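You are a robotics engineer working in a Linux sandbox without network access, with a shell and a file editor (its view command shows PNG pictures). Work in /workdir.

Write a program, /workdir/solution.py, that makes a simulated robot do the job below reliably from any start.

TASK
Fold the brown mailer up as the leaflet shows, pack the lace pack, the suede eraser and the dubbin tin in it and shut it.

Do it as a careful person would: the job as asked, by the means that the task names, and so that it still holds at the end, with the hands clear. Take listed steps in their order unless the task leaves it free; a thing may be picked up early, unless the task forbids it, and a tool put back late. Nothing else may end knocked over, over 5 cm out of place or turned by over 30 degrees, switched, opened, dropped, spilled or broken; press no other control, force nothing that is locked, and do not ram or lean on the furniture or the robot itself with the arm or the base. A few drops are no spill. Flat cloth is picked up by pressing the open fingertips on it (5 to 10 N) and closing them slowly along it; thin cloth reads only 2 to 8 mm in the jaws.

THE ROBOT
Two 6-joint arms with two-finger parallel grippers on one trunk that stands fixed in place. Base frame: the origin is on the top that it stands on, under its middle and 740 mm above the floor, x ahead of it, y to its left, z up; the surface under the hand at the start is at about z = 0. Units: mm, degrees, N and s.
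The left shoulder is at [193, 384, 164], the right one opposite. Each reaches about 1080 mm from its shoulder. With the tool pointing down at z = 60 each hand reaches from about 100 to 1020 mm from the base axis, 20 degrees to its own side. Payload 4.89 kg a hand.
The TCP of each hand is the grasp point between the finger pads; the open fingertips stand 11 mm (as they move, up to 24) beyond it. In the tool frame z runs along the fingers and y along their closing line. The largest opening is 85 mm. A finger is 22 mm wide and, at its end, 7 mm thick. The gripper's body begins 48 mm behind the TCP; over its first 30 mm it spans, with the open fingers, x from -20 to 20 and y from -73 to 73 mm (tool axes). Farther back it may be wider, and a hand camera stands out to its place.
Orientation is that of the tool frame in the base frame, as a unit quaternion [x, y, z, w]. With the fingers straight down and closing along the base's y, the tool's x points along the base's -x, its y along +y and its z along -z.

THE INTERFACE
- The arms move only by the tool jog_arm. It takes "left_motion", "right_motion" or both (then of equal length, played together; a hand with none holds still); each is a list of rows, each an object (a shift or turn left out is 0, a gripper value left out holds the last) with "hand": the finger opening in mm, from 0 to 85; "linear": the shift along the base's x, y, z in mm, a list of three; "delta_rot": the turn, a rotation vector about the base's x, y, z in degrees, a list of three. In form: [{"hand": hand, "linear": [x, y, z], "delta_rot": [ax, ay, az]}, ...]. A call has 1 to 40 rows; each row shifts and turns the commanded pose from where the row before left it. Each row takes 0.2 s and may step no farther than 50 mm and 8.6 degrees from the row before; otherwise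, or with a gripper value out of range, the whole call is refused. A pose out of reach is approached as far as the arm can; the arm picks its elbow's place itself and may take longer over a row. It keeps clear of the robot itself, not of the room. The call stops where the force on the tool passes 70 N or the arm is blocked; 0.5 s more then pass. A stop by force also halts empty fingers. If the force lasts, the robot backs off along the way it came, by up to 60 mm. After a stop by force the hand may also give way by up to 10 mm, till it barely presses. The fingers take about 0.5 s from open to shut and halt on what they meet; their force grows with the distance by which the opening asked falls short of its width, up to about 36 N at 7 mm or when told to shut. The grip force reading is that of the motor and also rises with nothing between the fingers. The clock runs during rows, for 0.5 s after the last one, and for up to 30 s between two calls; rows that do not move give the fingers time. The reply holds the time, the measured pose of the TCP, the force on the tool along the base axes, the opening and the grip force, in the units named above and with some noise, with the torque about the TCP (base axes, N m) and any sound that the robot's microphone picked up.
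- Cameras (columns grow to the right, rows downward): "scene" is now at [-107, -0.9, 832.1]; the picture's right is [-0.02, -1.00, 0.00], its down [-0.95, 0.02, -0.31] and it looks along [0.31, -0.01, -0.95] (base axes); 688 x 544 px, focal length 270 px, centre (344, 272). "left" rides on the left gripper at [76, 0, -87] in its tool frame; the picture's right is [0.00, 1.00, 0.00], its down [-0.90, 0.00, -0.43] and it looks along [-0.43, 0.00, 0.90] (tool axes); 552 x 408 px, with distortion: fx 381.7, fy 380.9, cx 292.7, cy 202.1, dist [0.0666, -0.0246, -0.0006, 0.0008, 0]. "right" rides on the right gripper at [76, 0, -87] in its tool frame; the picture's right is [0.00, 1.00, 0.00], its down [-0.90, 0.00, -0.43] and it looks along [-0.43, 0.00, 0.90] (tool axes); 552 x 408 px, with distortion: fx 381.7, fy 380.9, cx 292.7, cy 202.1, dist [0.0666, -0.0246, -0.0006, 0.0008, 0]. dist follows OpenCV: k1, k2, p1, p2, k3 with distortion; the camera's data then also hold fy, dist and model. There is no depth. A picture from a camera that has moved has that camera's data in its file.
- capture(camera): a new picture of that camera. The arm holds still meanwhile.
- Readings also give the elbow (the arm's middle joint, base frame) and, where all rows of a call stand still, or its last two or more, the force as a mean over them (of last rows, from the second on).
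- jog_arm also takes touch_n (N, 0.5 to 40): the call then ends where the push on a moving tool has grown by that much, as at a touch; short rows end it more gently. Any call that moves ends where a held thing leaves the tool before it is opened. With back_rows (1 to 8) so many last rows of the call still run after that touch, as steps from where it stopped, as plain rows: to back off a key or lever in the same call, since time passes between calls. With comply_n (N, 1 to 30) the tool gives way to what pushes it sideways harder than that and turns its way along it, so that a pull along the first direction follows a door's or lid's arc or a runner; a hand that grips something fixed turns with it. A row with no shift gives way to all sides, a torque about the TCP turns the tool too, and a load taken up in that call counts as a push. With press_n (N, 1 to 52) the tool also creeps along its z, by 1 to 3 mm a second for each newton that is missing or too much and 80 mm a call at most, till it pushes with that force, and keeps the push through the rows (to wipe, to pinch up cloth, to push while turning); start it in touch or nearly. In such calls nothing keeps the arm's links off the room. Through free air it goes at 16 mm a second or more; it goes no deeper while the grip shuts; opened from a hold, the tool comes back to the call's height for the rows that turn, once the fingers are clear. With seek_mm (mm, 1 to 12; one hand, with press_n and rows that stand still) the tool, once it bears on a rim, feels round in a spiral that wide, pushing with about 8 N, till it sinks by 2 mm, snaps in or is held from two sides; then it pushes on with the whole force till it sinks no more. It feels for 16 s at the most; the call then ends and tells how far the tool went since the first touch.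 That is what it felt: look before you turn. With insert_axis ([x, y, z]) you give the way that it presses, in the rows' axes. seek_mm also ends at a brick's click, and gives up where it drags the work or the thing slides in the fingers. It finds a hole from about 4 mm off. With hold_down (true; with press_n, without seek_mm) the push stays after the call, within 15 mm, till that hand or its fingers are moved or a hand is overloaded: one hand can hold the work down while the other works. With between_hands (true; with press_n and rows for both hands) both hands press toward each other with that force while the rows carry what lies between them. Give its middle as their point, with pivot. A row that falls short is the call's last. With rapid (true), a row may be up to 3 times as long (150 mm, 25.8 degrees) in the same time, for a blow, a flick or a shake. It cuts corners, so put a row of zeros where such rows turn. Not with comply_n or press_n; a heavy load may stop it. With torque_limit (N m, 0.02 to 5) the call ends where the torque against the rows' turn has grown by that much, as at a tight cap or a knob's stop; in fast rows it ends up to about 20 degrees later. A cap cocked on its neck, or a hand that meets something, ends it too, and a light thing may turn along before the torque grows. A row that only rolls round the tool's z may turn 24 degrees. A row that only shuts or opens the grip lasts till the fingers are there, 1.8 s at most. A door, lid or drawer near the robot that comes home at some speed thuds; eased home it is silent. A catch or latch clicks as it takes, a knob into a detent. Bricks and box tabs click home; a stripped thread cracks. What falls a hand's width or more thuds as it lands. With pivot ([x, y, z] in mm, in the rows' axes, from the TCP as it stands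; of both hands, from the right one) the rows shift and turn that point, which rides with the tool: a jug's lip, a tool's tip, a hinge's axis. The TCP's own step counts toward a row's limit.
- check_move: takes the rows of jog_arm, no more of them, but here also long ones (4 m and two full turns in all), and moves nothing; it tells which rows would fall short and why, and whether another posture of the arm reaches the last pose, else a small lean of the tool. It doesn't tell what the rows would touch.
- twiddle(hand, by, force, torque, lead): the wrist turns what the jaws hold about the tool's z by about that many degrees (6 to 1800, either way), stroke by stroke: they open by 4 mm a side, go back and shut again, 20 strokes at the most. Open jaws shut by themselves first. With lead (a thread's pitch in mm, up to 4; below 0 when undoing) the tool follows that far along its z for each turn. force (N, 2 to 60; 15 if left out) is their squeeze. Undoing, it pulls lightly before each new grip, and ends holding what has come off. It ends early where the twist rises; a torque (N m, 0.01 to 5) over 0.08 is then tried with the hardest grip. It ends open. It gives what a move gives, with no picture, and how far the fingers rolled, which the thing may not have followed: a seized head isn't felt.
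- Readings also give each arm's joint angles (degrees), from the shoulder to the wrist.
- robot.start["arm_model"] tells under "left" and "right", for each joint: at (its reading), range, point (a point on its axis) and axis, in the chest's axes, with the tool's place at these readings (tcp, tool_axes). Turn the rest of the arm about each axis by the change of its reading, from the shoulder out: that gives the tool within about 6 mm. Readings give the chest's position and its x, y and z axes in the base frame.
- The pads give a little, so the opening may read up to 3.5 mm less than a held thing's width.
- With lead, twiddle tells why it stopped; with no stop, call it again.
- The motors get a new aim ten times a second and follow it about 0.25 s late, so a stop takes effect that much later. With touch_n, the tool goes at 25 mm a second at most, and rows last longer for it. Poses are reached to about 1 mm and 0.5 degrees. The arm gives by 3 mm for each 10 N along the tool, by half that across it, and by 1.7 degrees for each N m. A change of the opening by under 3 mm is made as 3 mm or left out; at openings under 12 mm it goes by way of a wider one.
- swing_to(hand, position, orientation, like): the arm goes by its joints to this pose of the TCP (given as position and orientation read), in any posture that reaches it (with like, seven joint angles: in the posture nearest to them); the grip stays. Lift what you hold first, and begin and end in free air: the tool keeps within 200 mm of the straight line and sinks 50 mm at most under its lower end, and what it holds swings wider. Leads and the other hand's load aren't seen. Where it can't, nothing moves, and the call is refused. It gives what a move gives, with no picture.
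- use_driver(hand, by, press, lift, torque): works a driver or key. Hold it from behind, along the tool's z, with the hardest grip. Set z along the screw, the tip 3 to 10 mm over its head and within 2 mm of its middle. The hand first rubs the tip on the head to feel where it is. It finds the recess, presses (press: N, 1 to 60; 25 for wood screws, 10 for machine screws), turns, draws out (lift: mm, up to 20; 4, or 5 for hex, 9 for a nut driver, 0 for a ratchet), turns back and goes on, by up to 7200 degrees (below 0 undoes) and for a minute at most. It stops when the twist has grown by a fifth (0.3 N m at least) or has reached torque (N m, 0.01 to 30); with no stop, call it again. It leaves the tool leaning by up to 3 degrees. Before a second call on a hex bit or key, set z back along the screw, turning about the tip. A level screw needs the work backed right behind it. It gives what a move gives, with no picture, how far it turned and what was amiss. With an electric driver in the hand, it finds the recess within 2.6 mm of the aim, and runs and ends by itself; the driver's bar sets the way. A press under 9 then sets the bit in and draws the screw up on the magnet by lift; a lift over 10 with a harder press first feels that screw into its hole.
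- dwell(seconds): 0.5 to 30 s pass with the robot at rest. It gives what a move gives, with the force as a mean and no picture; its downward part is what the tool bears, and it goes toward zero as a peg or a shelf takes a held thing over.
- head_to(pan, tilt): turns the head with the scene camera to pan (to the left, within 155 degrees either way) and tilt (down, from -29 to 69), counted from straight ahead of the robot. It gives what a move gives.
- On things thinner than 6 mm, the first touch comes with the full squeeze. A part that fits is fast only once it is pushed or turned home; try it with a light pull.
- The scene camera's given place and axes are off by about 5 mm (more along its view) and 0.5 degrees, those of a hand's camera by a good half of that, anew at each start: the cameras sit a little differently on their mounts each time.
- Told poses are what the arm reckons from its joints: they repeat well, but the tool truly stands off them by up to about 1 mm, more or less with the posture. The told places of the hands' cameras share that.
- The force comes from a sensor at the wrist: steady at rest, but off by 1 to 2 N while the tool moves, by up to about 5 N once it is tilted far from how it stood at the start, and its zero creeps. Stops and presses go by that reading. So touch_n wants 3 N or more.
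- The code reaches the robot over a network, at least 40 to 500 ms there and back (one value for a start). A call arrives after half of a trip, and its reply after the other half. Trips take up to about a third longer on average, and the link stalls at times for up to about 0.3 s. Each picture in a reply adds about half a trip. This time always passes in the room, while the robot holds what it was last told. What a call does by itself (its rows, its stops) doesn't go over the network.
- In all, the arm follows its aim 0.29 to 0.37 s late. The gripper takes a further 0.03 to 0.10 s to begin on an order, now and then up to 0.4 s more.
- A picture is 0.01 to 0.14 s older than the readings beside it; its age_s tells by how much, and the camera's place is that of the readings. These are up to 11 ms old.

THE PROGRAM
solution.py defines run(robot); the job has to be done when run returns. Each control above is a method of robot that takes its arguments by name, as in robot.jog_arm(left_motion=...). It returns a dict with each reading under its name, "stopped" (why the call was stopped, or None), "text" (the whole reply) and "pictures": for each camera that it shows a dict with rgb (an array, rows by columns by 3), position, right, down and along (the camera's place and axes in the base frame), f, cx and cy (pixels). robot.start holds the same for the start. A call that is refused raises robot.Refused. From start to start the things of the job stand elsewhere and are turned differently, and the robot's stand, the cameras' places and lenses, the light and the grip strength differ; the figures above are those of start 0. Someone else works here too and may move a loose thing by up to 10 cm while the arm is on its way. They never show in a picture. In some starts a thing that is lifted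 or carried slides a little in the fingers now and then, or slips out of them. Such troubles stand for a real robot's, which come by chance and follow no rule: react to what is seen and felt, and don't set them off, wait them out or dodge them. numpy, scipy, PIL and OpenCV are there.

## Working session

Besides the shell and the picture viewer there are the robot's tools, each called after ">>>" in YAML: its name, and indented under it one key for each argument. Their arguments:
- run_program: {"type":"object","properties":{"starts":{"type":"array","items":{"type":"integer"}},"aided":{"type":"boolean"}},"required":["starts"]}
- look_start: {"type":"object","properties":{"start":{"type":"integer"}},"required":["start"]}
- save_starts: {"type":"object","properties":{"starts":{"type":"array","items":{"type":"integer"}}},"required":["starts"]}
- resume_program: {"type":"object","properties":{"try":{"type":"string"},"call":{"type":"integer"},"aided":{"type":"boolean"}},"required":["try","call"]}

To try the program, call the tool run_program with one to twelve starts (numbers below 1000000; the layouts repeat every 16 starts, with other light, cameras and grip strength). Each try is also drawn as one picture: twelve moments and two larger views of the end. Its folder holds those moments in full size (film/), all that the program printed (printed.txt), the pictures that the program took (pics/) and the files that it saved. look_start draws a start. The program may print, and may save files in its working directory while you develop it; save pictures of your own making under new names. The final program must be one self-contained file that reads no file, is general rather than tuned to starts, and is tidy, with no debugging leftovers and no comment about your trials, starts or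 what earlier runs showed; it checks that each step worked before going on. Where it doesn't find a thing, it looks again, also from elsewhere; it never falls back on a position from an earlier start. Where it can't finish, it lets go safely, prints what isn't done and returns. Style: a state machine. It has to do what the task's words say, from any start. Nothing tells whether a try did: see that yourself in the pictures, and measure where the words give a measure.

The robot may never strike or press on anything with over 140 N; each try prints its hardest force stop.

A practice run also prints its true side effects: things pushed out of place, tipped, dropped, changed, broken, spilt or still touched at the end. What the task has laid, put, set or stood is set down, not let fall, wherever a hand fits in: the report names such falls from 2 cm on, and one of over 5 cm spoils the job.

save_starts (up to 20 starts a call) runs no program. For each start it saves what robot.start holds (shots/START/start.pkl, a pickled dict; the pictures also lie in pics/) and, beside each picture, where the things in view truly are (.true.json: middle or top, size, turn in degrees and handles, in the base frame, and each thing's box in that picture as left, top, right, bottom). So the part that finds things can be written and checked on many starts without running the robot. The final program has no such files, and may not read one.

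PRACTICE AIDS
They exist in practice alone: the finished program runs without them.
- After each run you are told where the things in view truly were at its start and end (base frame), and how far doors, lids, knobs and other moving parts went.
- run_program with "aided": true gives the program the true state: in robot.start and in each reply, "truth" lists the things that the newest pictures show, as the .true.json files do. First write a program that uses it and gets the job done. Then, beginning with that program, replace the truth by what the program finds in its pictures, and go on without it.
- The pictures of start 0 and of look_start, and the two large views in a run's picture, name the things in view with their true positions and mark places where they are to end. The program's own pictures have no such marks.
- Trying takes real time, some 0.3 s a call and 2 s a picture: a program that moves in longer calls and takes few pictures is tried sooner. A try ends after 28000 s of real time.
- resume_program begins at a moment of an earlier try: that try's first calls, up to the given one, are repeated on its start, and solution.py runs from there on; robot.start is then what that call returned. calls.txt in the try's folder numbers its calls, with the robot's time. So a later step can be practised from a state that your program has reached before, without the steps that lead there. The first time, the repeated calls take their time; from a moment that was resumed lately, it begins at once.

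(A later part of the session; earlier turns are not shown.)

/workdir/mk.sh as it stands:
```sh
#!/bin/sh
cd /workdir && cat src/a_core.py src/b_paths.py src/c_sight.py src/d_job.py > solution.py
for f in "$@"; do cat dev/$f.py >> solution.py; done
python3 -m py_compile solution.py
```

```bash
cd /workdir; for d in runs/04[4-9]* runs/05*; do echo "$d $(stat -c '%y' $d/solution.py | cut -c9-19) first:$(ls -lt --time-style=+%H:%M:%S $d/pics 2>/dev/null| tail -1 | awk '{print $6}') last:$(ls -lt --time-style=+%H:%M:%S $d/pics 2>/dev/null| sed -n 2p | awk '{print $6}') end:$(stat -c '%y' $d/calls.txt | cut -c12-19) $(tail -1 $d/calls.txt)"; done; nproc; uptime
```

```text
runs/044_start0 24 21:21:56 first:00:00:00 last:00:00:00 end:00:00:00 348 729.2 s dwell
runs/045_start0 24 21:41:39 first:00:00:00 last:00:00:00 end:00:00:00 284 687.0 s jog_arm
runs/045_start14 24 21:41:38 first:00:00:00 last:00:00:00 end:00:00:00 342 921.9 s jog_arm
runs/045_start3 24 21:41:38 first:00:00:00 last:00:00:00 end:00:00:00 317 766.3 s jog_arm
runs/046_start14 24 22:18:55 first:00:00:00 last:00:00:00 end:00:00:00 46 87.5 s capture
runs/047_start14 24 22:24:51 first:00:00:00 last:00:00:00 end:00:00:00 52 137.9 s capture
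runs/048_start0 24 22:34:16 first:00:00:00 last:00:00:00 end:00:00:00 216 486.2 s capture
runs/049_start0 24 22:54:27 first:00:00:00 last:00:00:00 end:00:00:00 288 673.4 s capture
runs/050_start0 24 23:06:27 first:00:00:00 last:00:00:00 end:00:00:00 435 1035.4 s capture
runs/051_start0 24 23:27:17 first:00:00:00 last:00:00:00 end:00:00:00 407 960.1 s capture
runs/052_start102 24 23:42:33 first:00:00:00 last:00:00:00 end:00:00:00 65 127.9 s jog_arm
runs/052_start103 24 23:43:05 first:00:00:00 last:00:00:00 end:00:00:00 43 69.8 s jog_arm
runs/052_start104 24 23:42:34 first:00:00:00 last:00:00:00 end:00:00:00 66 140.5 s jog_arm
runs/052_start105 24 23:43:08 first:00:00:00 last:00:00:00 end:00:00:00 65 126.8 s jog_arm
runs/052_start106 24 23:43:08 first:00:00:00 last:00:00:00 end:00:00:00 68 119.3 s jog_arm
runs/052_start107 24 23:42:32 first:00:00:00 last:00:00:00 end:00:00:00 67 131.5 s jog_arm
runs/052_start108 24 23:42:34 first:00:00:00 last:00:00:00 end:00:00:00 67 123.1 s jog_arm
runs/052_start109 24 23:43:09 first:00:00:00 last:00:00:00 end:00:00:00 67 144.3 s jog_arm
runs/053_start118 25 00:07:20 first:00:00:00 last:00:00:00 end:00:00:00 283 770.3 s jog_arm
runs/054_start118 25 00:37:33 first:00:00:00 last:00:00:00 end:00:00:00 29 65.8 s jog_arm
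runs/055_start118 25 00:42:15 first:00:00:00 last:00:00:00 end:00:00:00 458 1198.1 s jog_arm
2
 01:23:22 up  8:43,  0 users,  load average: 0.17, 0.05, 0.01
```

```bash
cd /workdir; ./mk.sh x_log
```

```text
(no output)
```

>>> run_program:
  starts: [140,142,137,143,131,135,138,130]
  aided: true

```text
start 140: the program ran to its end; ended at 1153 s after 481 calls; force stops 2, the hardest at 70 N; side effects: none; picture: runs/056_start140/film.png
truly, at the start (base frame, mm): brown mailer middle [170.0, -10.0, 2.0], turned -122.0 degrees; lace pack middle [164.0, 280.0, 12.0], turned -87.0 degrees; brown mailer inside top [174.0, -12.0, 3.0], turned -122.0 degrees; suede eraser middle [108.0, 275.0, 12.0], turned -82.0 degrees; dubbin tin middle [40.0, 268.0, 13.0], turned -85.0 degrees; mailer leaflet middle [597.0, -64.0, 133.0], turned -84.0 degrees; brown mailer left lid wing middle [374.0, -13.0, 2.0], turned to 0.0 degrees (shut 90.0, open 0.0); brown mailer left back ear middle [301.0, 36.0, 2.0], turned to 0.0 degrees (shut 90.0, open 0.0); brown mailer tuck flap middle [391.0, -147.0, 2.0], turned to -0.0 degrees (shut 90.0, open 0.0); brown mailer lid middle [320.0, -103.0, 2.0], turned to -0.0 degrees (shut 90.0, open 0.0); brown mailer back wall middle [246.0, -57.0, 2.0], turned to -0.0 degrees (shut 90.0, open 0.0); orange t-shirt middle [351.0, 300.0, 30.0], its own corners (two of the hem, then the upper outer ends) [[274.0, 321.0, 2.0], [340.0, 271.0, 4.0], [339.0, 214.0, 1.0], [296.0, 389.0, 1.0]], the middle of its top edge [450.0, 275.0, 9.0], 18% lying open; brown mailer left wall top middle [258.0, 132.0, 2.0], turned to 0.0 degrees (shut 90.0, open 0.0); brown mailer left inner wall middle [279.0, 166.0, 2.0], turned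 to 0.0 degrees (shut 90.0, open 0.0); brown mailer left outer wall middle [236.0, 97.0, 2.0], turned to -0.0 degrees (shut 90.0, open 0.0); brown mailer right lid wing middle [264.0, -191.0, 2.0], turned to 0.0 degrees (shut 90.0, open 0.0)
truly, at the end (base frame, mm): orange t-shirt middle [351.0, 300.0, 30.0], its own corners (two of the hem, then the upper outer ends) [[274.0, 321.0, 2.0], [340.0, 271.0, 4.0], [339.0, 214.0, 1.0], [296.0, 389.0, 1.0]], the middle of its top edge [450.0, 275.0, 9.0], 18% lying open; yellow t-shirt middle [317.0, -507.0, 30.0], its own corners (two of the hem, then the upper outer ends) [[283.0, -579.0, 2.0], [343.0, -523.0, 4.0], [399.0, -533.0, 1.0], [220.0, -545.0, 1.0]], the middle of its top edge [359.0, -414.0, 9.0], 18% lying open; brown mailer right wall top middle [327.0, -108.0, 77.0], turned to 83.9 degrees (shut 90.0, open 0.0); brown mailer lid middle [317.0, -23.0, 74.0], turned to 91.5 degrees (shut 90.0, open 0.0); brown mailer right outer wall middle [327.0, -111.0, 39.0], turned to 89.7 degrees (shut 90.0, open 0.0); brown mailer right lid wing middle [328.0, -97.0, 47.0], turned to 93.9 degrees (shut 90.0, open 0.0); brown mailer back wall middle [367.0, -17.0, 39.0], turned to 91.0 degrees (shut 90.0, open 0.0); brown mailer tuck flap middle [268.0, -29.0, 38.0], turned to 88.2 degrees (shut 90.0, open 0.0); brown mailer front wall middle [265.0, -29.0, 39.0], turned to 89.3 degrees (shut 90.0, open 0.0); folded blue t-shirt middle [571.0, -503.0, 31.0], turned -89.0 degrees; goods tray middle [95.0, 274.0, 6.0], turned -85.0 degrees; folded teal t-shirt middle [579.0, -498.0, 10.0], turned -91.0 degrees; mailer leaflet middle [597.0, -64.0, 133.0], turned -84.0 degrees
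truly, parts that move: brown mailer left lid wing turns from 90 (shut) to 0 (open) degrees: 0 at the start, 0 to 172 on the way, 89.2 at the end; brown mailer left back ear turns from 90 (shut) to 0 (open) degrees: 0 at the start, -29.1 to 90 on the way, 89.5 at the end; brown mailer tuck flap turns from 90 (shut) to 0 (open) degrees: -0 at the start, -0.3 to 118.5 on the way, 88.2 at the end; brown mailer lid turns from 90 (shut) to 0 (open) degrees: -0 at the start, -15.8 to 91.5 on the way, 91.5 at the end; brown mailer back wall turns from 90 (shut) to 0 (open) degrees: -0 at the start, -0 to 149.5 on the way, 91 at the end; brown mailer left wall top turns from 90 (shut) to 0 (open) degrees: 0 at the start, 0 to 92.6 on the way, 88.6 at the end; brown mailer left inner wall turns from 90 (shut) to 0 (open) degrees: 0 at the start, 0 to 109.2 on the way, 90.9 at the end; brown mailer left outer wall turns from 90 (shut) to 0 (open) degrees: -0 at the start, -0.2 to 90.3 on the way, 89.6 at the end

[125] 305s move the mailer out: (273,-81,-72) e[-0.2  0.5 -0.5] ag0.94
[147] 359s raise the front wall: (275,-82,-73) e[ 0.5  0.6 -0.4] ag0.91 FW=3/25
[167] 413s raise the front wall: (277,-83,-74) e[-0.2  0.9 -0.6] ag0.92 FW=32/31
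[186] 456s fold the front wall: (278,-78,-74) e[-0.   0.8 -0.6] ag0.97 FW=86/86 LFE=-18/-18 RFE=-18/-18
[208] 515s fold the right ears in: (294,-75,-93) e[ 0.3  0.9 -0.4] ag0.92 BW=76/74 RBE=62/62 RFE=89/89 RLW=2/12
[226] 566s fold the left ears in: (295,-76,-94) e[-0.   1.2 -0.6] ag0.92 LBE=63/62 LFE=90/90
[236] 594s start the left wall: (295,-76,-93) e[-0.7  1.4 -0.3] ag0.90 BW=70/69 LOW=22
  [250] heard: click
[263] 660s lock the left wall: (289,-75,-94) e[ 0.2  0.9 -0.6] ag0.98 RLW=9/12
[280] 703s tuck the right back ear in: (290,10,-86) e[ 0.3  1.9 -0.8] ag0.98 RBE=85
[291] 732s start the right wall: (291,8,-86) e[ 1.2  1.2 -0.9] ag0.96 ROW=22
  [297] stop: stopped in row 14 (right hand): the held thing left the tool; the comm
  [304] heard: click
  [304] stop: stopped in row 4 (right hand): the held thing left the tool; the comma
[322] 802s lock the right wall: (292,9,-86) e[-0.7  0.7 -0.5] ag0.79 RWT=88/83 RIW=90/96 RLW=-0/89
[332] 823s set the box ready: (316,-21,-82) e[-0.1  1.4 -0.3] ag0.77
    [340] lace pack [163.8 280.5] -> [163.3 279.4] -87 ag1.00 [-0.5  0.7]
    [347] overhang [ 0.3 -0.6] ag1.00 (array([-0.2,  0.7,  3. ]), 0)
[356] 869s pack the lace pack: (316,-21,-82) e[-0.2  1.2 -0.3] ag0.79
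    in box lace[-53.3   4.6]2/[-52.8   3.3  11. ]
    [364] suede eraser [109.1 267.8] -> [108.5 265.9] -82 ag0.89 [-9.1  0.8]
    [371] overhang [-0.1  2.5] ag0.81 (array([-0.4,  8.4,  2. ]), 0)
[380] 914s pack the suede eraser: (316,-21,-82) e[-0.3  1.1 -0.3] ag0.79
    in box lace[-53.5   4.8]3/[-53.    3.4  11. ] sued[51.8  0.4]-1/[52.8  9.4 11. ]
    [388] dubbin tin [ 40.1 268.5] -> [ 39.6 267.8] -90 ag0.97 [-0.2  0.4]
    [395] overhang [ 0.5 -1.6] ag0.97 (array([0.5, 1.3, 3. ]), 0)
[404] 959s pack the dubbin tin: (316,-21,-82) e[-0.1  1.  -0.3] ag0.76
    in box lace[-55.1   4. ]2/[-55.    3.5  11. ] sued[53.3  0.4]0/[53.7  9.  11. ] dubb[0.8 4.6]82/[ 0.7  5.  12. ]
[421] 1001s fold the left wing: (316,-22,-83) e[0.2 0.2 0.1] ag0.75 LLW=90/89
[437] 1041s fold the right wing: (317,-22,-83) e[ 0.5  0.1 -0.2] ag0.95 RLW=95/94
[457] 1086s fold the tuck flap: (317,-22,-83) e[-0.4  0.6 -0.5] ag0.98 L=-4/-6 TF=49/49
    lid z 74.4
[480] 1149s shut the lid: (316,-22,-84) e[-1.   0.6 -0.7] ag1.00 L=82/92 TF=90/88 RLW=90/94

start 142: the program ran to its end; ended at 1158 s after 491 calls; force stops 0; side effects: none; picture: runs/056_start142/film.png
truly, at the start (base frame, mm): brown mailer middle [147.0, -128.0, 2.0], turned -128.0 degrees; lace pack middle [189.0, 243.0, 12.0], turned -92.0 degrees; brown mailer inside top [150.0, -131.0, 3.0], turned -128.0 degrees; suede eraser middle [133.0, 243.0, 12.0], turned -87.0 degrees; dubbin tin middle [65.0, 243.0, 13.0], turned -90.0 degrees; mailer leaflet middle [569.0, -101.0, 133.0], turned -93.0 degrees; orange t-shirt middle [351.0, 300.0, 30.0], its own corners (two of the hem, then the upper outer ends) [[274.0, 321.0, 2.0], [340.0, 271.0, 4.0], [339.0, 214.0, 1.0], [296.0, 389.0, 1.0]], the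 middle of its top edge [450.0, 275.0, 9.0], 18% lying open; brown mailer left inner wall middle [273.0, 35.0, 2.0], turned to 0.0 degrees (shut 90.0, open 0.0); brown mailer left lid wing middle [350.0, -152.0, 2.0], turned to 0.0 degrees (shut 90.0, open 0.0); brown mailer left back ear middle [282.0, -96.0, 2.0], turned to 0.0 degrees (shut 90.0, open 0.0); brown mailer left wall top middle [249.0, 4.0, 2.0], turned to 0.0 degrees (shut 90.0, open 0.0); brown mailer left outer wall middle [224.0, -29.0, 2.0], turned to -0.0 degrees (shut 90.0, open 0.0); brown mailer lid middle [287.0, -236.0, 2.0], turned to -0.0 degrees (shut 90.0, open 0.0); goods tray middle [121.0, 243.0, 6.0], turned -90.0 degrees; brown mailer back wall middle [217.0, -183.0, 2.0], turned to -0.0 degrees (shut 90.0, open 0.0); brown mailer tuck flap middle [353.0, -287.0, 2.0], turned to -0.0 degrees (shut 90.0, open 0.0)
truly, at the end (base frame, mm): brown mailer middle [315.0, -19.0, 2.0], turned -83.0 degrees; orange t-shirt middle [351.0, 300.0, 30.0], its own corners (two of the hem, then the upper outer ends) [[274.0, 321.0, 2.0], [340.0, 271.0, 4.0], [339.0, 214.0, 1.0], [296.0, 389.0, 1.0]], the middle of its top edge [450.0, 275.0, 9.0], 18% lying open; brown mailer left wall top middle [305.0, 65.0, 76.0], turned to 94.2 degrees (shut 90.0, open 0.0); brown mailer left outer wall middle [304.0, 69.0, 39.0], turned to 89.7 degrees (shut 90.0, open 0.0); brown mailer left inner wall middle [305.0, 62.0, 39.0], turned to 85.3 degrees (shut 90.0, open 0.0); yellow t-shirt middle [317.0, -507.0, 30.0], its own corners (two of the hem, then the upper outer ends) [[283.0, -579.0, 2.0], [343.0, -523.0, 4.0], [399.0, -533.0, 1.0], [220.0, -545.0, 1.0]], the middle of its top edge [359.0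, -414.0, 9.0], 18% lying open; brown mailer right wall top middle [326.0, -104.0, 77.0], turned to 81.2 degrees (shut 90.0, open 0.0); brown mailer lid middle [316.0, -19.0, 74.0], turned to 91.5 degrees (shut 90.0, open 0.0); brown mailer right outer wall middle [326.0, -107.0, 39.0], turned to 89.7 degrees (shut 90.0, open 0.0); brown mailer right lid wing middle [327.0, -93.0, 47.0], turned to 94.1 degrees (shut 90.0, open 0.0); brown mailer right inner wall middle [325.0, -100.0, 41.0], turned to 98.2 degrees (shut 90.0, open 0.0); brown mailer back wall middle [366.0, -13.0, 39.0], turned to 91.0 degrees (shut 90.0, open 0.0); goods tray middle [121.0, 244.0, 6.0], turned -90.0 degrees; brown mailer tuck flap middle [267.0, -25.0, 38.0], turned to 88.2 degrees (shut 90.0, open 0.0); brown mailer front wall middle [264.0, -26.0, 39.0], turned to 89.3 degrees (shut 90.0, open 0.0); mailer leaflet middle [569.0, -101.0, 133.0], turned -93.0 degrees
truly, parts that move: brown mailer left inner wall turns from 90 (shut) to 0 (open) degrees: 0 at the start, -0.1 to 109.7 on the way, 85.3 at the end; brown mailer left lid wing turns from 90 (shut) to 0 (open) degrees: 0 at the start, 0 to 172 on the way, 89.3 at the end; brown mailer left back ear turns from 90 (shut) to 0 (open) degrees: 0 at the start, -29.3 to 90 on the way, 89.5 at the end; brown mailer left wall top turns from 90 (shut) to 0 (open) degrees: 0 at the start, 0 to 94.8 on the way, 94.2 at the end; brown mailer left outer wall turns from 90 (shut) to 0 (open) degrees: -0 at the start, -0.2 to 90.3 on the way, 89.7 at the end; brown mailer lid turns from 90 (shut) to 0 (open) degrees: -0 at the start, -16.5 to 91.5 on the way, 91.5 at the end; brown mailer back wall turns from 90 (shut) to 0 (open) degrees: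 -0 at the start, -0 to 149.7 on the way, 91 at the end; brown mailer tuck flap turns from 90 (shut) to 0 (open) degrees: -0 at the start, -0.6 to 118.8 on the way, 88.2 at the end
40s raise the front wall: (278,-83,-73) e[0.7 0.  0.4] ag0.89
[160] 391s raise the front wall: (280,-84,-73) e[ 0.8 -0.1 -0.4] ag0.85 FW=2/25
[179] 443s raise the front wall: (281,-84,-73) e[ 1.2 -0.4  0.5] ag0.88 FW=32/31
[198] 485s fold the front wall: (283,-79,-73) e[ 0.1 -0.2 -0. ] ag0.94 FW=86/85 LFE=-16/-16 RFE=-15/-16
[220] 541s fold the right ears in: (294,-76,-93) e[ 1.1  0.1 -0.2] ag0.92 BW=78/76 RBE=62/63 RFE=88/87 RLW=2/10
[239] 592s fold the left ears in: (296,-74,-93) e[ 1.4 -0.5 -0. ] ag0.91 LBE=64/64 LFE=91/90
[249] 618s start the left wall: (296,-74,-93) e[1.4 0.7 0.2] ag0.94 BW=72/70 LOW=22
  [258] stop: stopped in row 4 (left hand): the held thing left the tool; the comman
  [267] heard: click
[277] 684s lock the left wall: (291,-73,-93) e[1.7 0.9 0.1] ag0.93 RLW=8/10
[294] 726s tuck the right back ear in: (291,11,-85) e[ 1.6  1.  -0.1] ag0.96 RBE=83
[305] 754s start the right wall: (291,9,-86) e[ 1.5  0.9 -0.7] ag0.92 ROW=23
  [312] stop: stopped in row 14 (right hand): the held thing left the tool; the comm
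  [320] heard: click
[335] 818s lock the right wall: (292,9,-85) e[ 1.1  0.1 -0.4] ag0.76 RWT=88/80 RIW=90/99 RLW=0/89
[346] 838s set the box ready: (315,-20,-82) e[ 1.2  0.  -0.3] ag0.74
    [354] lace pack [190.1 243.4] -> [189.2 243.1] -92 ag1.00 [ 0.1 -0.2]
    [361] overhang [ 0.2 -0.7] ag0.94 (array([ 0.3, -0.7,  3. ]), 0)
[370] 885s pack the lace pack: (315,-20,-82) e[ 1.2 -0.2 -0.3] ag0.74
    in box lace[-50.6   4.4]3/[-52.3   2.8  11. ]
    [378] suede eraser [134.5 235.4] -> [133.8 234.7] -87 ag0.89 [-8.3 -0.4]
    [385] overhang [-0.  2.] ag0.82 (array([0.1, 7.8, 2. ]), 0)
[394] 928s pack the suede eraser: (315,-20,-82) e[ 1.  -0.4 -0.3] ag0.74
    in box lace[-51.2   4.1]3/[-52.4   3.1  11. ] sued[53.6  2.8]0/[52.5 10.1 11. ]
    [402] dubbin tin [ 65.7 243.1] -> [ 65.1 243.1] -90 ag0.97 [ 0.1 -0.1]
    [409] overhang [ 1.1 -1.9] ag0.97 (array([ 0.9, -0.1,  2. ]), 0)
[418] 971s pack the dubbin tin: (315,-20,-82) e[ 1.1 -0.4 -0.3] ag0.74
    in box lace[-54.5   3.9]1/[-54.5   3.2  11. ] sued[54.   2.7]0/[53.4  9.8 11. ] dubb[1.1 4.9]82/[ 0.2  4.9 12. ]
[433] 1012s fold the left wing: (316,-19,-82) e[ 1.2 -0.1 -0.4] ag0.69 LWT=88/95 LIW=90/85 LLW=90/89
[448] 1049s fold the right wing: (316,-19,-82) e[ 1.2 -0.2 -0.4] ag0.95 RLW=96/94
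[467] 1092s fold the tuck flap: (316,-19,-83) e[0.9 0.1 0.4] ag0.94 L=-5/-7 TF=49/49
    lid z 74.8
[490] 1154s shut the lid: (316,-20,-83) e[ 0.6 -0.6  0.2] ag1.00 L=83/92 TF=89/88 RLW=90/94

start 137: the program ran to its end; ended at 1123 s after 469 calls; force stops 2, the hardest at 70 N; side effects: none; picture: runs/056_start137/film.png
truly, at the start (base frame, mm): brown mailer middle [150.0, -106.0, 2.0], turned -107.0 degrees; lace pack middle [159.0, 259.0, 12.0], turned -78.0 degrees; brown mailer inside top [154.0, -107.0, 3.0], turned -107.0 degrees; suede eraser middle [105.0, 246.0, 12.0], turned -73.0 degrees; dubbin tin middle [39.0, 229.0, 13.0], turned -76.0 degrees; mailer leaflet middle [566.0, 18.0, 133.0], turned -85.0 degrees; brown mailer left lid wing middle [348.0, -55.0, 2.0], turned to 0.0 degrees (shut 90.0, open 0.0); orange t-shirt middle [351.0, 300.0, 30.0], its own corners (two of the hem, then the upper outer ends) [[274.0, 321.0, 2.0], [340.0, 271.0, 4.0], [339.0, 214.0, 1.0], [296.0, 389.0, 1.0]], the middle of its top edge [450.0, 275.0, 9.0], 18% lying open; door lever middle [664.0, 661.0, 281.0], turned to -0.0 degrees (shut 0.0, open 40.0); brown mailer left back ear middle [265.0, -27.0, 2.0], turned to 0.0 degrees (shut 90.0, open 0.0); door middle [664.0, 950.0, 259.0], turned to 0.0 degrees (shut 0.0, open 100.0); brown mailer left inner wall middle [209.0, 93.0, 2.0], turned to 0.0 degrees (shut 90.0, open 0.0); brown mailer left wall top middle [198.0, 54.0, 2.0], turned to 0.0 degrees (shut 90.0, open 0.0); brown mailer tuck flap middle [400.0, -180.0, 2.0], turned to -0.0 degrees (shut 90.0, open 0.0); brown mailer lid middle [319.0, -156.0, 2.0], turned to -0.0 degrees (shut 90.0, open 0.0); brown mailer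 left outer wall middle [186.0, 15.0, 2.0], turned to -0.0 degrees (shut 90.0, open 0.0)
truly, at the end (base frame, mm): orange t-shirt middle [351.0, 300.0, 30.0], its own corners (two of the hem, then the upper outer ends) [[274.0, 321.0, 2.0], [340.0, 271.0, 4.0], [339.0, 214.0, 1.0], [296.0, 389.0, 1.0]], the middle of its top edge [450.0, 275.0, 9.0], 18% lying open; brown mailer left wall top middle [308.0, 63.0, 77.0], turned to 87.9 degrees (shut 90.0, open 0.0); brown mailer left lid wing middle [311.0, 56.0, 47.0], turned to 89.3 degrees (shut 90.0, open 0.0); brown mailer left outer wall middle [307.0, 66.0, 39.0], turned to 89.6 degrees (shut 90.0, open 0.0); yellow t-shirt middle [317.0, -507.0, 30.0], its own corners (two of the hem, then the upper outer ends) [[283.0, -579.0, 2.0], [343.0, -523.0, 4.0], [399.0, -533.0, 1.0], [220.0, -545.0, 1.0]], the middle of its top edge [359.0, -414.0, 9.0], 18% lying open; brown mailer right wall top middle [329.0, -106.0, 76.0], turned to 92.1 degrees (shut 90.0, open 0.0); brown mailer lid middle [318.0, -21.0, 74.0], turned to 91.5 degrees (shut 90.0, open 0.0); brown mailer right outer wall middle [329.0, -109.0, 39.0], turned to 89.6 degrees (shut 90.0, open 0.0); brown mailer right lid wing middle [330.0, -98.0, 47.0], turned to 89.2 degrees (shut 90.0, open 0.0); brown mailer right inner wall middle [328.0, -102.0, 40.0], turned to 87.4 degrees (shut 90.0, open 0.0); brown mailer back wall middle [369.0, -15.0, 39.0], turned to 91.0 degrees (shut 90.0, open 0.0); mailer leaflet middle [566.0, 18.0, 133.0], turned -85.0 degrees; brown mailer tuck flap middle [270.0, -27.0, 38.0], turned to 88.2 degrees (shut 90.0, open 0.0); brown mailer front wall middle [267.0, -28.0, 39.0], turned to 89.3 degrees (shut 90.0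, open 0.0); folded blue t-shirt middle [571.0, -503.0, 31.0], turned -89.0 degrees; goods tray middle [92.0, 243.0, 6.0], turned -76.0 degrees
truly, parts that move: brown mailer left lid wing turns from 90 (shut) to 0 (open) degrees: 0 at the start, 0 to 172 on the way, 89.3 at the end; door lever turns from 0 (shut) to 40 (open) degrees: -0 at the start, -0 to -0 on the way, -0 at the end; brown mailer left back ear turns from 90 (shut) to 0 (open) degrees: 0 at the start, -31 to 90 on the way, 89.5 at the end; door turns from 0 (shut) to 100 (open) degrees: 0 at the start, 0 to 0 on the way, 0 at the end; brown mailer left inner wall turns from 90 (shut) to 0 (open) degrees: 0 at the start, -0.1 to 109.5 on the way, 91.5 at the end; brown mailer left wall top turns from 90 (shut) to 0 (open) degrees: 0 at the start, 0 to 95.8 on the way, 87.9 at the end; brown mailer tuck flap turns from 90 (shut) to 0 (open) degrees: -0 at the start, -0.7 to 118.7 on the way, 88.2 at the end; brown mailer lid turns from 90 (shut) to 0 (open) degrees: -0 at the start, -16.1 to 91.5 on the way, 91.5 at the end
 mailer out: (273,-82,-72) e[0.4 1.  0. ] ag0.93
[138] 336s raise the front wall: (275,-82,-73) e[-0.6  0.5  0.4] ag0.89
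[158] 388s raise the front wall: (278,-83,-73) e[ 0.   0.7 -0.2] ag0.86 FW=28/27
[177] 431s fold the front wall: (280,-79,-73) e[-0.4  0.8  0.3] ag0.93 FW=86/86 LFE=-16/-16 RFE=-15/-16
[198] 489s fold the right ears in: (295,-76,-93) e[-0.1  1.1 -0.2] ag0.91 BW=80/79 RBE=64/63 RFE=111/90
[217] 540s fold the left ears in: (295,-76,-93) e[-0.1  1.  -0.3] ag0.91 LBE=64/62 LFE=105/90
[226] 566s start the left wall: (295,-75,-93) e[-0.   0.4 -0. ] ag0.95 BW=71/70 LOW=23
  [236] stop: stopped in row 4 (left hand): the held thing left the tool; the comman
  [244] heard: click
[254] 634s lock the left wall: (287,-74,-93) e[0.2 1.4 0. ] ag0.99
[271] 676s tuck the right back ear in: (291,10,-85) e[ 0.2  1.  -0.3] ag0.93 RBE=84
[282] 705s start the right wall: (291,9,-85) e[ 0.2  1.8 -0.5] ag0.91 ROW=22
  [288] stop: stopped in row 14 (right hand): the held thing left the tool; the comm
  [293] heard: click
  [293] stop: stopped in row 3 (right hand): the held thing left the tool; the comma
[313] 775s lock the right wall: (291,9,-85) e[-0.2  1.2 -0.4] ag0.92 RWT=88/93
[323] 796s set the box ready: (316,-21,-82) e[ 0.1  1.4 -0.3] ag0.93
    [332] lace pack [159.2 260. ] -> [158.6 258.9] -78 ag1.00 [-0.1  0.4]
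    [339] overhang [-0.6 -1.9] ag1.00 (array([-0.3, -0.6, -1. ]), 1)
[348] 844s pack the lace pack: (317,-20,-82) e[ 0.6  0.7 -0.4] ag0.93
    in box lace[-52.3   4.4]3/[-52.3   3.3  11. ]
    [356] suede eraser [107.2 238.8] -> [106.8 237.8] -73 ag0.89 [-8.3  0.7]
    [363] overhang [-0.7  0.7] ag0.79 (array([-0. ,  7.5,  2. ]), 0)
[372] 889s pack the suede eraser: (316,-21,-82) e[ 0.4  0.5 -0.4] ag0.92
    in box lace[-52.7   4.3]2/[-52.5   3.6  11. ] sued[52.3  1.8]0/[52.2  9.8 11. ]
    [380] dubbin tin [ 37.8 229.1] -> [ 37.1 228.9] -90 ag0.97 [-0.1  0.9]
    [387] overhang [-0.9 -2.8] ag1.00 (array([-0.2,  0.7,  2. ]), 0)
[396] 933s pack the dubbin tin: (316,-20,-82) e[ 0.5  0.6 -0.4] ag0.93
    in box lace[-54.1   4.1]1/[-53.4   3.7  11. ] sued[54.4  1.7]0/[54.4 10.4 11. ] dubb[0.6 3.5]82/[ 1.1  4.4 12. ]
[411] 974s fold the left wing: (316,-21,-83) e[0.4 0.  0.3] ag0.93 LLW=90/89
[426] 1012s fold the right wing: (317,-20,-83) e[0.5 0.8 0.2] ag0.96 RLW=90/88
[445] 1057s fold the tuck flap: (318,-20,-83) e[0.  0.7 0.1] ag0.98 L=-3/-5 TF=48/48
    lid z 74.4
[468] 1119s shut the lid: (318,-21,-83) e[-0.4 -0.2 -0. ] ag1.00 L=83/92 TF=89/88

start 143: the program ran to its end; ended at 1320 s after 518 calls; force stops 1, the hardest at 70 N; side effects: none; picture: runs/056_start143/film.png
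truly, at the start (base frame, mm): brown mailer middle [165.0, -76.0, 2.0], turned -104.0 degrees; lace pack middle [183.0, 271.0, 12.0], turned -88.0 degrees; brown mailer inside top [169.0, -77.0, 3.0], turned -104.0 degrees; suede eraser middle [127.0, 267.0, 12.0], turned -83.0 degrees; dubbin tin middle [59.0, 262.0, 13.0], turned -86.0 degrees; mailer leaflet middle [562.0, -31.0, 133.0], turned -86.0 degrees; door lever middle [664.0, 661.0, 281.0], turned to -0.0 degrees (shut 0.0, open 40.0); brown mailer left lid wing middle [361.0, -18.0, 2.0], turned to 0.0 degrees (shut 90.0, open 0.0); brown mailer tuck flap middle [417.0, -140.0, 2.0], turned to -0.0 degrees (shut 90.0, open 0.0); brown mailer lid middle [336.0, -120.0, 2.0], turned to -0.0 degrees (shut 90.0, open 0.0); brown mailer left back ear middle [277.0, 7.0, 2.0], turned to 0.0 degrees (shut 90.0, open 0.0); orange t-shirt middle [351.0, 300.0, 30.0], its own corners (two of the hem, then the upper outer ends) [[274.0, 321.0, 2.0], [340.0, 271.0, 4.0], [339.0, 214.0, 1.0], [296.0, 389.0, 1.0]], the middle of its top edge [450.0, 275.0, 9.0], 18% lying open; brown mailer back wall middle [252.0, -98.0, 2.0], turned to -0.0 degrees (shut 90.0, open 0.0); door middle [664.0, 950.0, 259.0], turned to 0.0 degrees (shut 0.0, open 100.0); brown mailer right lid wing middle [309.0, -221.0, 2.0], turned to 0.0 degrees (shut 90.0, open 0.0); brown mailer left wall top middle [207.0, 86.0, 2.0], turned to 0.0 degrees (shut 90.0, open 0.0)
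truly, at the end (base frame, mm): orange t-shirt middle [351.0, 300.0, 30.0], its own corners (two of the hem, then the upper outer ends) [[274.0, 321.0, 2.0], [340.0, 271.0, 4.0], [339.0, 214.0, 1.0], [296.0, 389.0, 1.0]], the middle of its top edge [450.0, 275.0, 9.0], 18% lying open; brown mailer left wall top middle [307.0, 66.0, 77.0], turned to 87.7 degrees (shut 90.0, open 0.0); brown mailer left lid wing middle [311.0, 59.0, 47.0], turned to 89.6 degrees (shut 90.0, open 0.0); brown mailer left outer wall middle [307.0, 70.0, 39.0], turned to 89.6 degrees (shut 90.0, open 0.0); yellow t-shirt middle [317.0, -507.0, 30.0], its own corners (two of the hem, then the upper outer ends) [[283.0, -579.0, 2.0], [343.0, -523.0, 4.0], [399.0, -533.0, 1.0], [220.0, -545.0, 1.0]], the middle of its top edge [359.0, -414.0, 9.0], 18% lying open; brown mailer right wall top middle [331.0, -102.0, 77.0], turned to 90.0 degrees (shut 90.0, open 0.0); brown mailer lid middle [320.0, -18.0, 74.0], turned to 91.5 degrees (shut 90.0, open 0.0); brown mailer right outer wall middle [332.0, -106.0, 39.0], turned to 89.6 degrees (shut 90.0, open 0.0); brown mailer right lid wing middle [333.0, -94.0, 47.0], turned to 89.4 degrees (shut 90.0, open 0.0); brown mailer right inner wall middle [331.0, -99.0, 40.0], turned to 89.4 degrees (shut 90.0, open 0.0); brown mailer back wall middle [370.0, -11.0, 39.0], turned to 91.0 degrees (shut 90.0, open 0.0); brown mailer tuck flap middle [271.0, -25.0, 38.0], turned to 88.2 degrees (shut 90.0, open 0.0); brown mailer front wall middle [268.0, -25.0, 39.0], turned to 89.3 degrees (shut 90.0, open 0.0); goods tray middle [115.0, 266.0, 6.0], turned -86.0 degrees; folded blue t-shirt middle [571.0, -503.0, 31.0], turned -89.0 degrees; mailer leaflet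 middle [562.0, -31.0, 133.0], turned -86.0 degrees
truly, parts that move: door lever turns from 0 (shut) to 40 (open) degrees: -0 at the start, -0 to -0 on the way, -0 at the end; brown mailer left lid wing turns from 90 (shut) to 0 (open) degrees: 0 at the start, 0 to 172 on the way, 89.6 at the end; brown mailer tuck flap turns from 90 (shut) to 0 (open) degrees: -0 at the start, -0.1 to 118.4 on the way, 88.2 at the end; brown mailer lid turns from 90 (shut) to 0 (open) degrees: -0 at the start, -16.3 to 91.5 on the way, 91.5 at the end; brown mailer left back ear turns from 90 (shut) to 0 (open) degrees: 0 at the start, -30.2 to 90 on the way, 89.5 at the end; brown mailer back wall turns from 90 (shut) to 0 (open) degrees: -0 at the start, -0 to 149.8 on the way, 91 at the end; door turns from 0 (shut) to 100 (open) degrees: 0 at the start, 0 to 0 on the way, 0 at the end; brown mailer right lid wing turns from 90 (shut) to 0 (open) degrees: 0 at the start, -0.9 to 172 on the way, 89.4 at the end
0,-80,-73) e[ 0.4 -0.1  0.3] ag0.92 FW=87/87 LFE=-18/-18 RFE=-18/-18
[219] 581s fold the right ears in: (296,-76,-93) e[ 0.4 -0.9  0.3] ag0.92 BW=77/77 RBE=66/64 RFE=91/90
[239] 636s fold the left ears in: (296,-75,-93) e[ 0.7 -0.6 -0.1] ag0.94 LBE=66/63 LFE=91/90
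[248] 663s start the left wall: (295,-74,-93) e[-0.1 -1.   0.4] ag0.97 BW=70/70 LOW=24
lock the left wall: the tab did not click
[276] 733s lock the left wall: (283,-74,-93) e[ 0.3 -0.1  0.4] ag0.94 BW=85/85 LBE=66/90 LOW=97/90 LWT=0/70 LIW=0/109
  [285] stop: stopped in row 4 (left hand): the held thing left the tool; the comman
  [287] stop: stopped in row 4 (left hand): the held thing left the tool; the comman
  [295] heard: click
[305] 805s lock the left wall: (279,-75,-93) e[1.4 0.6 0.4] ag0.99
[321] 849s tuck the right back ear in: (292,10,-85) e[ 1.1  0.1 -0.4] ag0.97 RBE=86
[332] 879s start the right wall: (292,9,-85) e[ 1.1  0.5 -0.2] ag0.97 ROW=21
  [343] heard: click
  [343] stop: stopped in row 4 (right hand): the held thing left the tool; the comma
  [346] stop: stopped in row 4 (right hand): the held thing left the tool; the comma
[363] 954s lock the right wall: (293,9,-85) e[ 1.4 -0.7 -0.2] ag0.98
[373] 976s set the box ready: (316,-19,-82) e[ 0.5 -0.3  0.1] ag0.98
    [381] lace pack [183.3 271. ] -> [183.4 270.7] -88 ag1.00 [-0.3 -0.4]
    [388] overhang [1.3 0.1] ag1.00 (array([1.2, 0.9, 2. ]), 0)
[398] 1027s pack the lace pack: (317,-19,-82) e[ 0.8 -0.3  0.1] ag0.97
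    in box lace[-52.2   3.5]-1/[-51.5   2.4  11. ]
    [406] suede eraser [128.5 258.8] -> [128.4 258.7] -83 ag0.87 [-8.5 -0.4]
    [413] overhang [0.2 3.7] ag0.82 (array([0.1, 8.3, 3. ]), 0)
[422] 1075s pack the suede eraser: (317,-20,-82) e[ 0.5 -0.6  0.2] ag0.95
    in box lace[-50.9   2.7]1/[-51.7   2.9  11. ] sued[52.4 -1. ]-0/[50.8  6.3 11. ]
    [430] dubbin tin [ 60.2 261.4] -> [ 59.7 261.9] -90 ag0.96 [-0.1 -0.7]
    [437] overhang [ 1.1 -1.5] ag1.00 (array([0.8, 0.4, 2. ]), 0)
[446] 1122s pack the dubbin tin: (317,-19,-82) e[ 0.7 -0.3  0.2] ag0.97
    in box lace[-53.7   2.2]-1/[-53.5   2.9  11. ] sued[55.  -1.1]-1/[54.1  6.7 11. ] dubb[2.1 4.3]82/[ 1.3  4.1 12. ]
[460] 1164s fold the left wing: (318,-20,-82) e[ 0.7 -0.6  0.1] ag0.95 LLW=91/90
[475] 1204s fold the right wing: (319,-19,-82) e[ 0.6 -0.9  0.4] ag0.91 RLW=91/90
[494] 1251s fold the tuck flap: (319,-18,-82) e[ 0.3 -0.5  0.5] ag0.98 L=-4/-6 TF=49/49
    lid z 74.5
[517] 1316s shut the lid: (319,-19,-82) e[ 0.  -0.8  0.2] ag1.00 L=82/92 TF=90/88

start 131: the program ran to its end; ended at 1059 s after 456 calls; force stops 1, the hardest at 70 N; side effects: none; picture: runs/056_start131/film.png
truly, at the start (base frame, mm): brown mailer middle [162.0, -84.0, 2.0], turned -58.0 degrees; lace pack middle [153.0, 246.0, 12.0], turned -101.0 degrees; brown mailer inside top [165.0, -82.0, 3.0], turned -58.0 degrees; suede eraser middle [98.0, 255.0, 12.0], turned -96.0 degrees; dubbin tin middle [31.0, 265.0, 13.0], turned -99.0 degrees; mailer leaflet middle [558.0, -74.0, 133.0], turned -95.0 degrees; brown mailer tuck flap middle [383.0, 52.0, 2.0], turned to -0.0 degrees (shut 90.0, open 0.0); brown mailer lid middle [312.0, 8.0, 2.0], turned to -0.0 degrees (shut 90.0, open 0.0);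 brown mailer right lid wing middle [366.0, -81.0, 2.0], turned to 0.0 degrees (shut 90.0, open 0.0); orange t-shirt middle [351.0, 300.0, 30.0], its own corners (two of the hem, then the upper outer ends) [[274.0, 321.0, 2.0], [340.0, 271.0, 4.0], [339.0, 214.0, 1.0], [296.0, 389.0, 1.0]], the middle of its top edge [450.0, 275.0, 9.0], 18% lying open; brown mailer left lid wing middle [256.0, 97.0, 2.0], turned to 0.0 degrees (shut 90.0, open 0.0); brown mailer back wall middle [238.0, -37.0, 2.0], turned to -0.0 degrees (shut 90.0, open 0.0); brown mailer right back ear middle [293.0, -130.0, 2.0], turned to 0.0 degrees (shut 90.0, open 0.0); brown mailer left back ear middle [180.0, 54.0, 2.0], turned to 0.0 degrees (shut 90.0, open 0.0); door middle [664.0, 950.0, 259.0], turned to 0.0 degrees (shut 0.0, open 100.0); brown mailer right outer wall middle [228.0, -191.0, 2.0], turned to -0.0 degrees (shut 90.0, open 0.0)
truly, at the end (base frame, mm): orange t-shirt middle [351.0, 300.0, 30.0], its own corners (two of the hem, then the upper outer ends) [[274.0, 321.0, 2.0], [340.0, 271.0, 4.0], [339.0, 214.0, 1.0], [296.0, 389.0, 1.0]], the middle of its top edge [450.0, 275.0, 9.0], 18% lying open; brown mailer left wall top middle [308.0, 66.0, 77.0], turned to 85.7 degrees (shut 90.0, open 0.0); brown mailer left outer wall middle [307.0, 70.0, 39.0], turned to 89.7 degrees (shut 90.0, open 0.0); brown mailer left inner wall middle [308.0, 62.0, 40.0], turned to 93.7 degrees (shut 90.0, open 0.0); yellow t-shirt middle [317.0, -507.0, 30.0], its own corners (two of the hem, then the upper outer ends) [[283.0, -579.0, 2.0], [344.0, -522.0, 4.0], [400.0, -533.0, 1.0], [220.0, -545.0, 1.0]], the middle of its top edge [359.0, -414.0, 9.0], 18% lying open; brown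 mailer right wall top middle [331.0, -103.0, 77.0], turned to 90.2 degrees (shut 90.0, open 0.0); brown mailer lid middle [320.0, -18.0, 74.0], turned to 91.5 degrees (shut 90.0, open 0.0); brown mailer right outer wall middle [332.0, -106.0, 39.0], turned to 89.6 degrees (shut 90.0, open 0.0); brown mailer right lid wing middle [333.0, -94.0, 47.0], turned to 89.2 degrees (shut 90.0, open 0.0); brown mailer right inner wall middle [331.0, -99.0, 40.0], turned to 89.2 degrees (shut 90.0, open 0.0); brown mailer back wall middle [370.0, -11.0, 39.0], turned to 91.0 degrees (shut 90.0, open 0.0); brown mailer front wall middle [268.0, -25.0, 39.0], turned to 89.3 degrees (shut 90.0, open 0.0); folded blue t-shirt middle [571.0, -503.0, 31.0], turned -89.0 degrees; mailer leaflet middle [558.0, -74.0, 133.0], turned -95.0 degrees; goods tray middle [86.0, 257.0, 6.0], turned -99.0 degrees; folded teal t-shirt middle [580.0, -498.0, 10.0], turned -91.0 degrees
truly, parts that move: brown mailer tuck flap turns from 90 (shut) to 0 (open) degrees: -0 at the start, -0.4 to 119.5 on the way, 88.2 at the end; brown mailer lid turns from 90 (shut) to 0 (open) degrees: -0 at the start, -15.6 to 91.5 on the way, 91.5 at the end; brown mailer right lid wing turns from 90 (shut) to 0 (open) degrees: 0 at the start, 0 to 172 on the way, 89.2 at the end; brown mailer left lid wing turns from 90 (shut) to 0 (open) degrees: 0 at the start, 0 to 172 on the way, 89.3 at the end; brown mailer back wall turns from 90 (shut) to 0 (open) degrees: -0 at the start, -0 to 149.8 on the way, 91 at the end; brown mailer right back ear turns from 90 (shut) to 0 (open) degrees: 0 at the start, -29.7 to 163.6 on the way, 89.5 at the end; brown mailer left back ear turns from 90 (shut) to 0 (open) degrees: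 0 at the start, -29.7 to 90 on the way, 89.5 at the end; door turns from 0 (shut) to 100 (open) degrees: 0 at the start, 0 to 0 on the way, 0 at the end
2/-12
[99] 231s move the mailer out: (274,-82,-72) e[1.6 0.5 0.2] ag0.90
[119] 282s raise the front wall: (276,-82,-73) e[1.1 0.7 0.4] ag0.84 FW=6/23
[140] 335s raise the front wall: (278,-83,-73) e[2.  1.2 0.1] ag0.84 FW=31/30
[159] 378s fold the front wall: (280,-77,-72) e[ 1.6  1.1 -0.2] ag0.89 FW=86/86 LFE=-17/-17 RFE=-17/-17
[182] 436s fold the right ears in: (296,-75,-93) e[1.  1.2 0.2] ag0.94 BW=77/77 RBE=65/63 RFE=90/89
[202] 487s fold the left ears in: (296,-76,-93) e[ 1.1  0.9 -0.1] ag0.88 LBE=63/62 LFE=91/90
[211] 513s start the left wall: (296,-76,-93) e[1.1 0.2 0. ] ag0.92 BW=70/69 LOW=23
  [220] stop: stopped in row 4 (left hand): the held thing left the tool; the comman
  [230] heard: click
[239] 580s lock the left wall: (291,-75,-93) e[ 1.   1.1 -0.3] ag0.99
[255] 621s tuck the right back ear in: (293,12,-85) e[2.5 1.8 0.1] ag0.95 RBE=84
[268] 651s start the right wall: (293,9,-85) e[ 2.6  1.4 -0.1] ag0.92 ROW=22
  [276] stop: stopped in row 4 (right hand): the held thing left the tool; the comma
  [278] stop: stopped in row 5 (right hand): the held thing left the tool; the comma
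  [288] heard: click
[300] 721s lock the right wall: (294,11,-85) e[1.  1.2 0.3] ag0.94
[310] 741s set the box ready: (317,-18,-82) e[ 1.5  1.7 -0.1] ag0.94
    [318] lace pack [154.4 248.1] -> [153.5 247.3] -101 ag1.00 [ 1.4 -0.2]
    [325] overhang [-1.  -0.6] ag1.00 (array([-0.1, -1. ,  2. ]), 0)
[335] 788s pack the lace pack: (317,-19,-82) e[ 1.8  1.3 -0.1] ag0.90
    in box lace[-52.4   4. ]3/[-52.    1.4  11. ]
    [343] suede eraser [ 98.3 248.7] -> [ 97.4 248.1] -96 ag0.89 [-6.9 -0.1]
    [350] overhang [-1.1  1.6] ag0.83 (array([-0.6,  6.4,  1. ]), 0)
[359] 831s pack the suede eraser: (317,-18,-82) e[ 1.7  1.5 -0.1] ag0.92
    in box lace[-52.1   4.7]2/[-51.8   1.5  11. ] sued[53.8  0.7]1/[54.   6.9 11. ]
    [367] dubbin tin [ 31.6 266.2] -> [ 30.9 266.5] -90 ag0.97 [0.5 0.1]
    [374] overhang [-1.2 -2. ] ag1.00 (array([-0.4, -1.6,  2. ]), 0)
[383] 873s pack the dubbin tin: (316,-19,-82) e[ 1.4  1.3 -0.1] ag0.94
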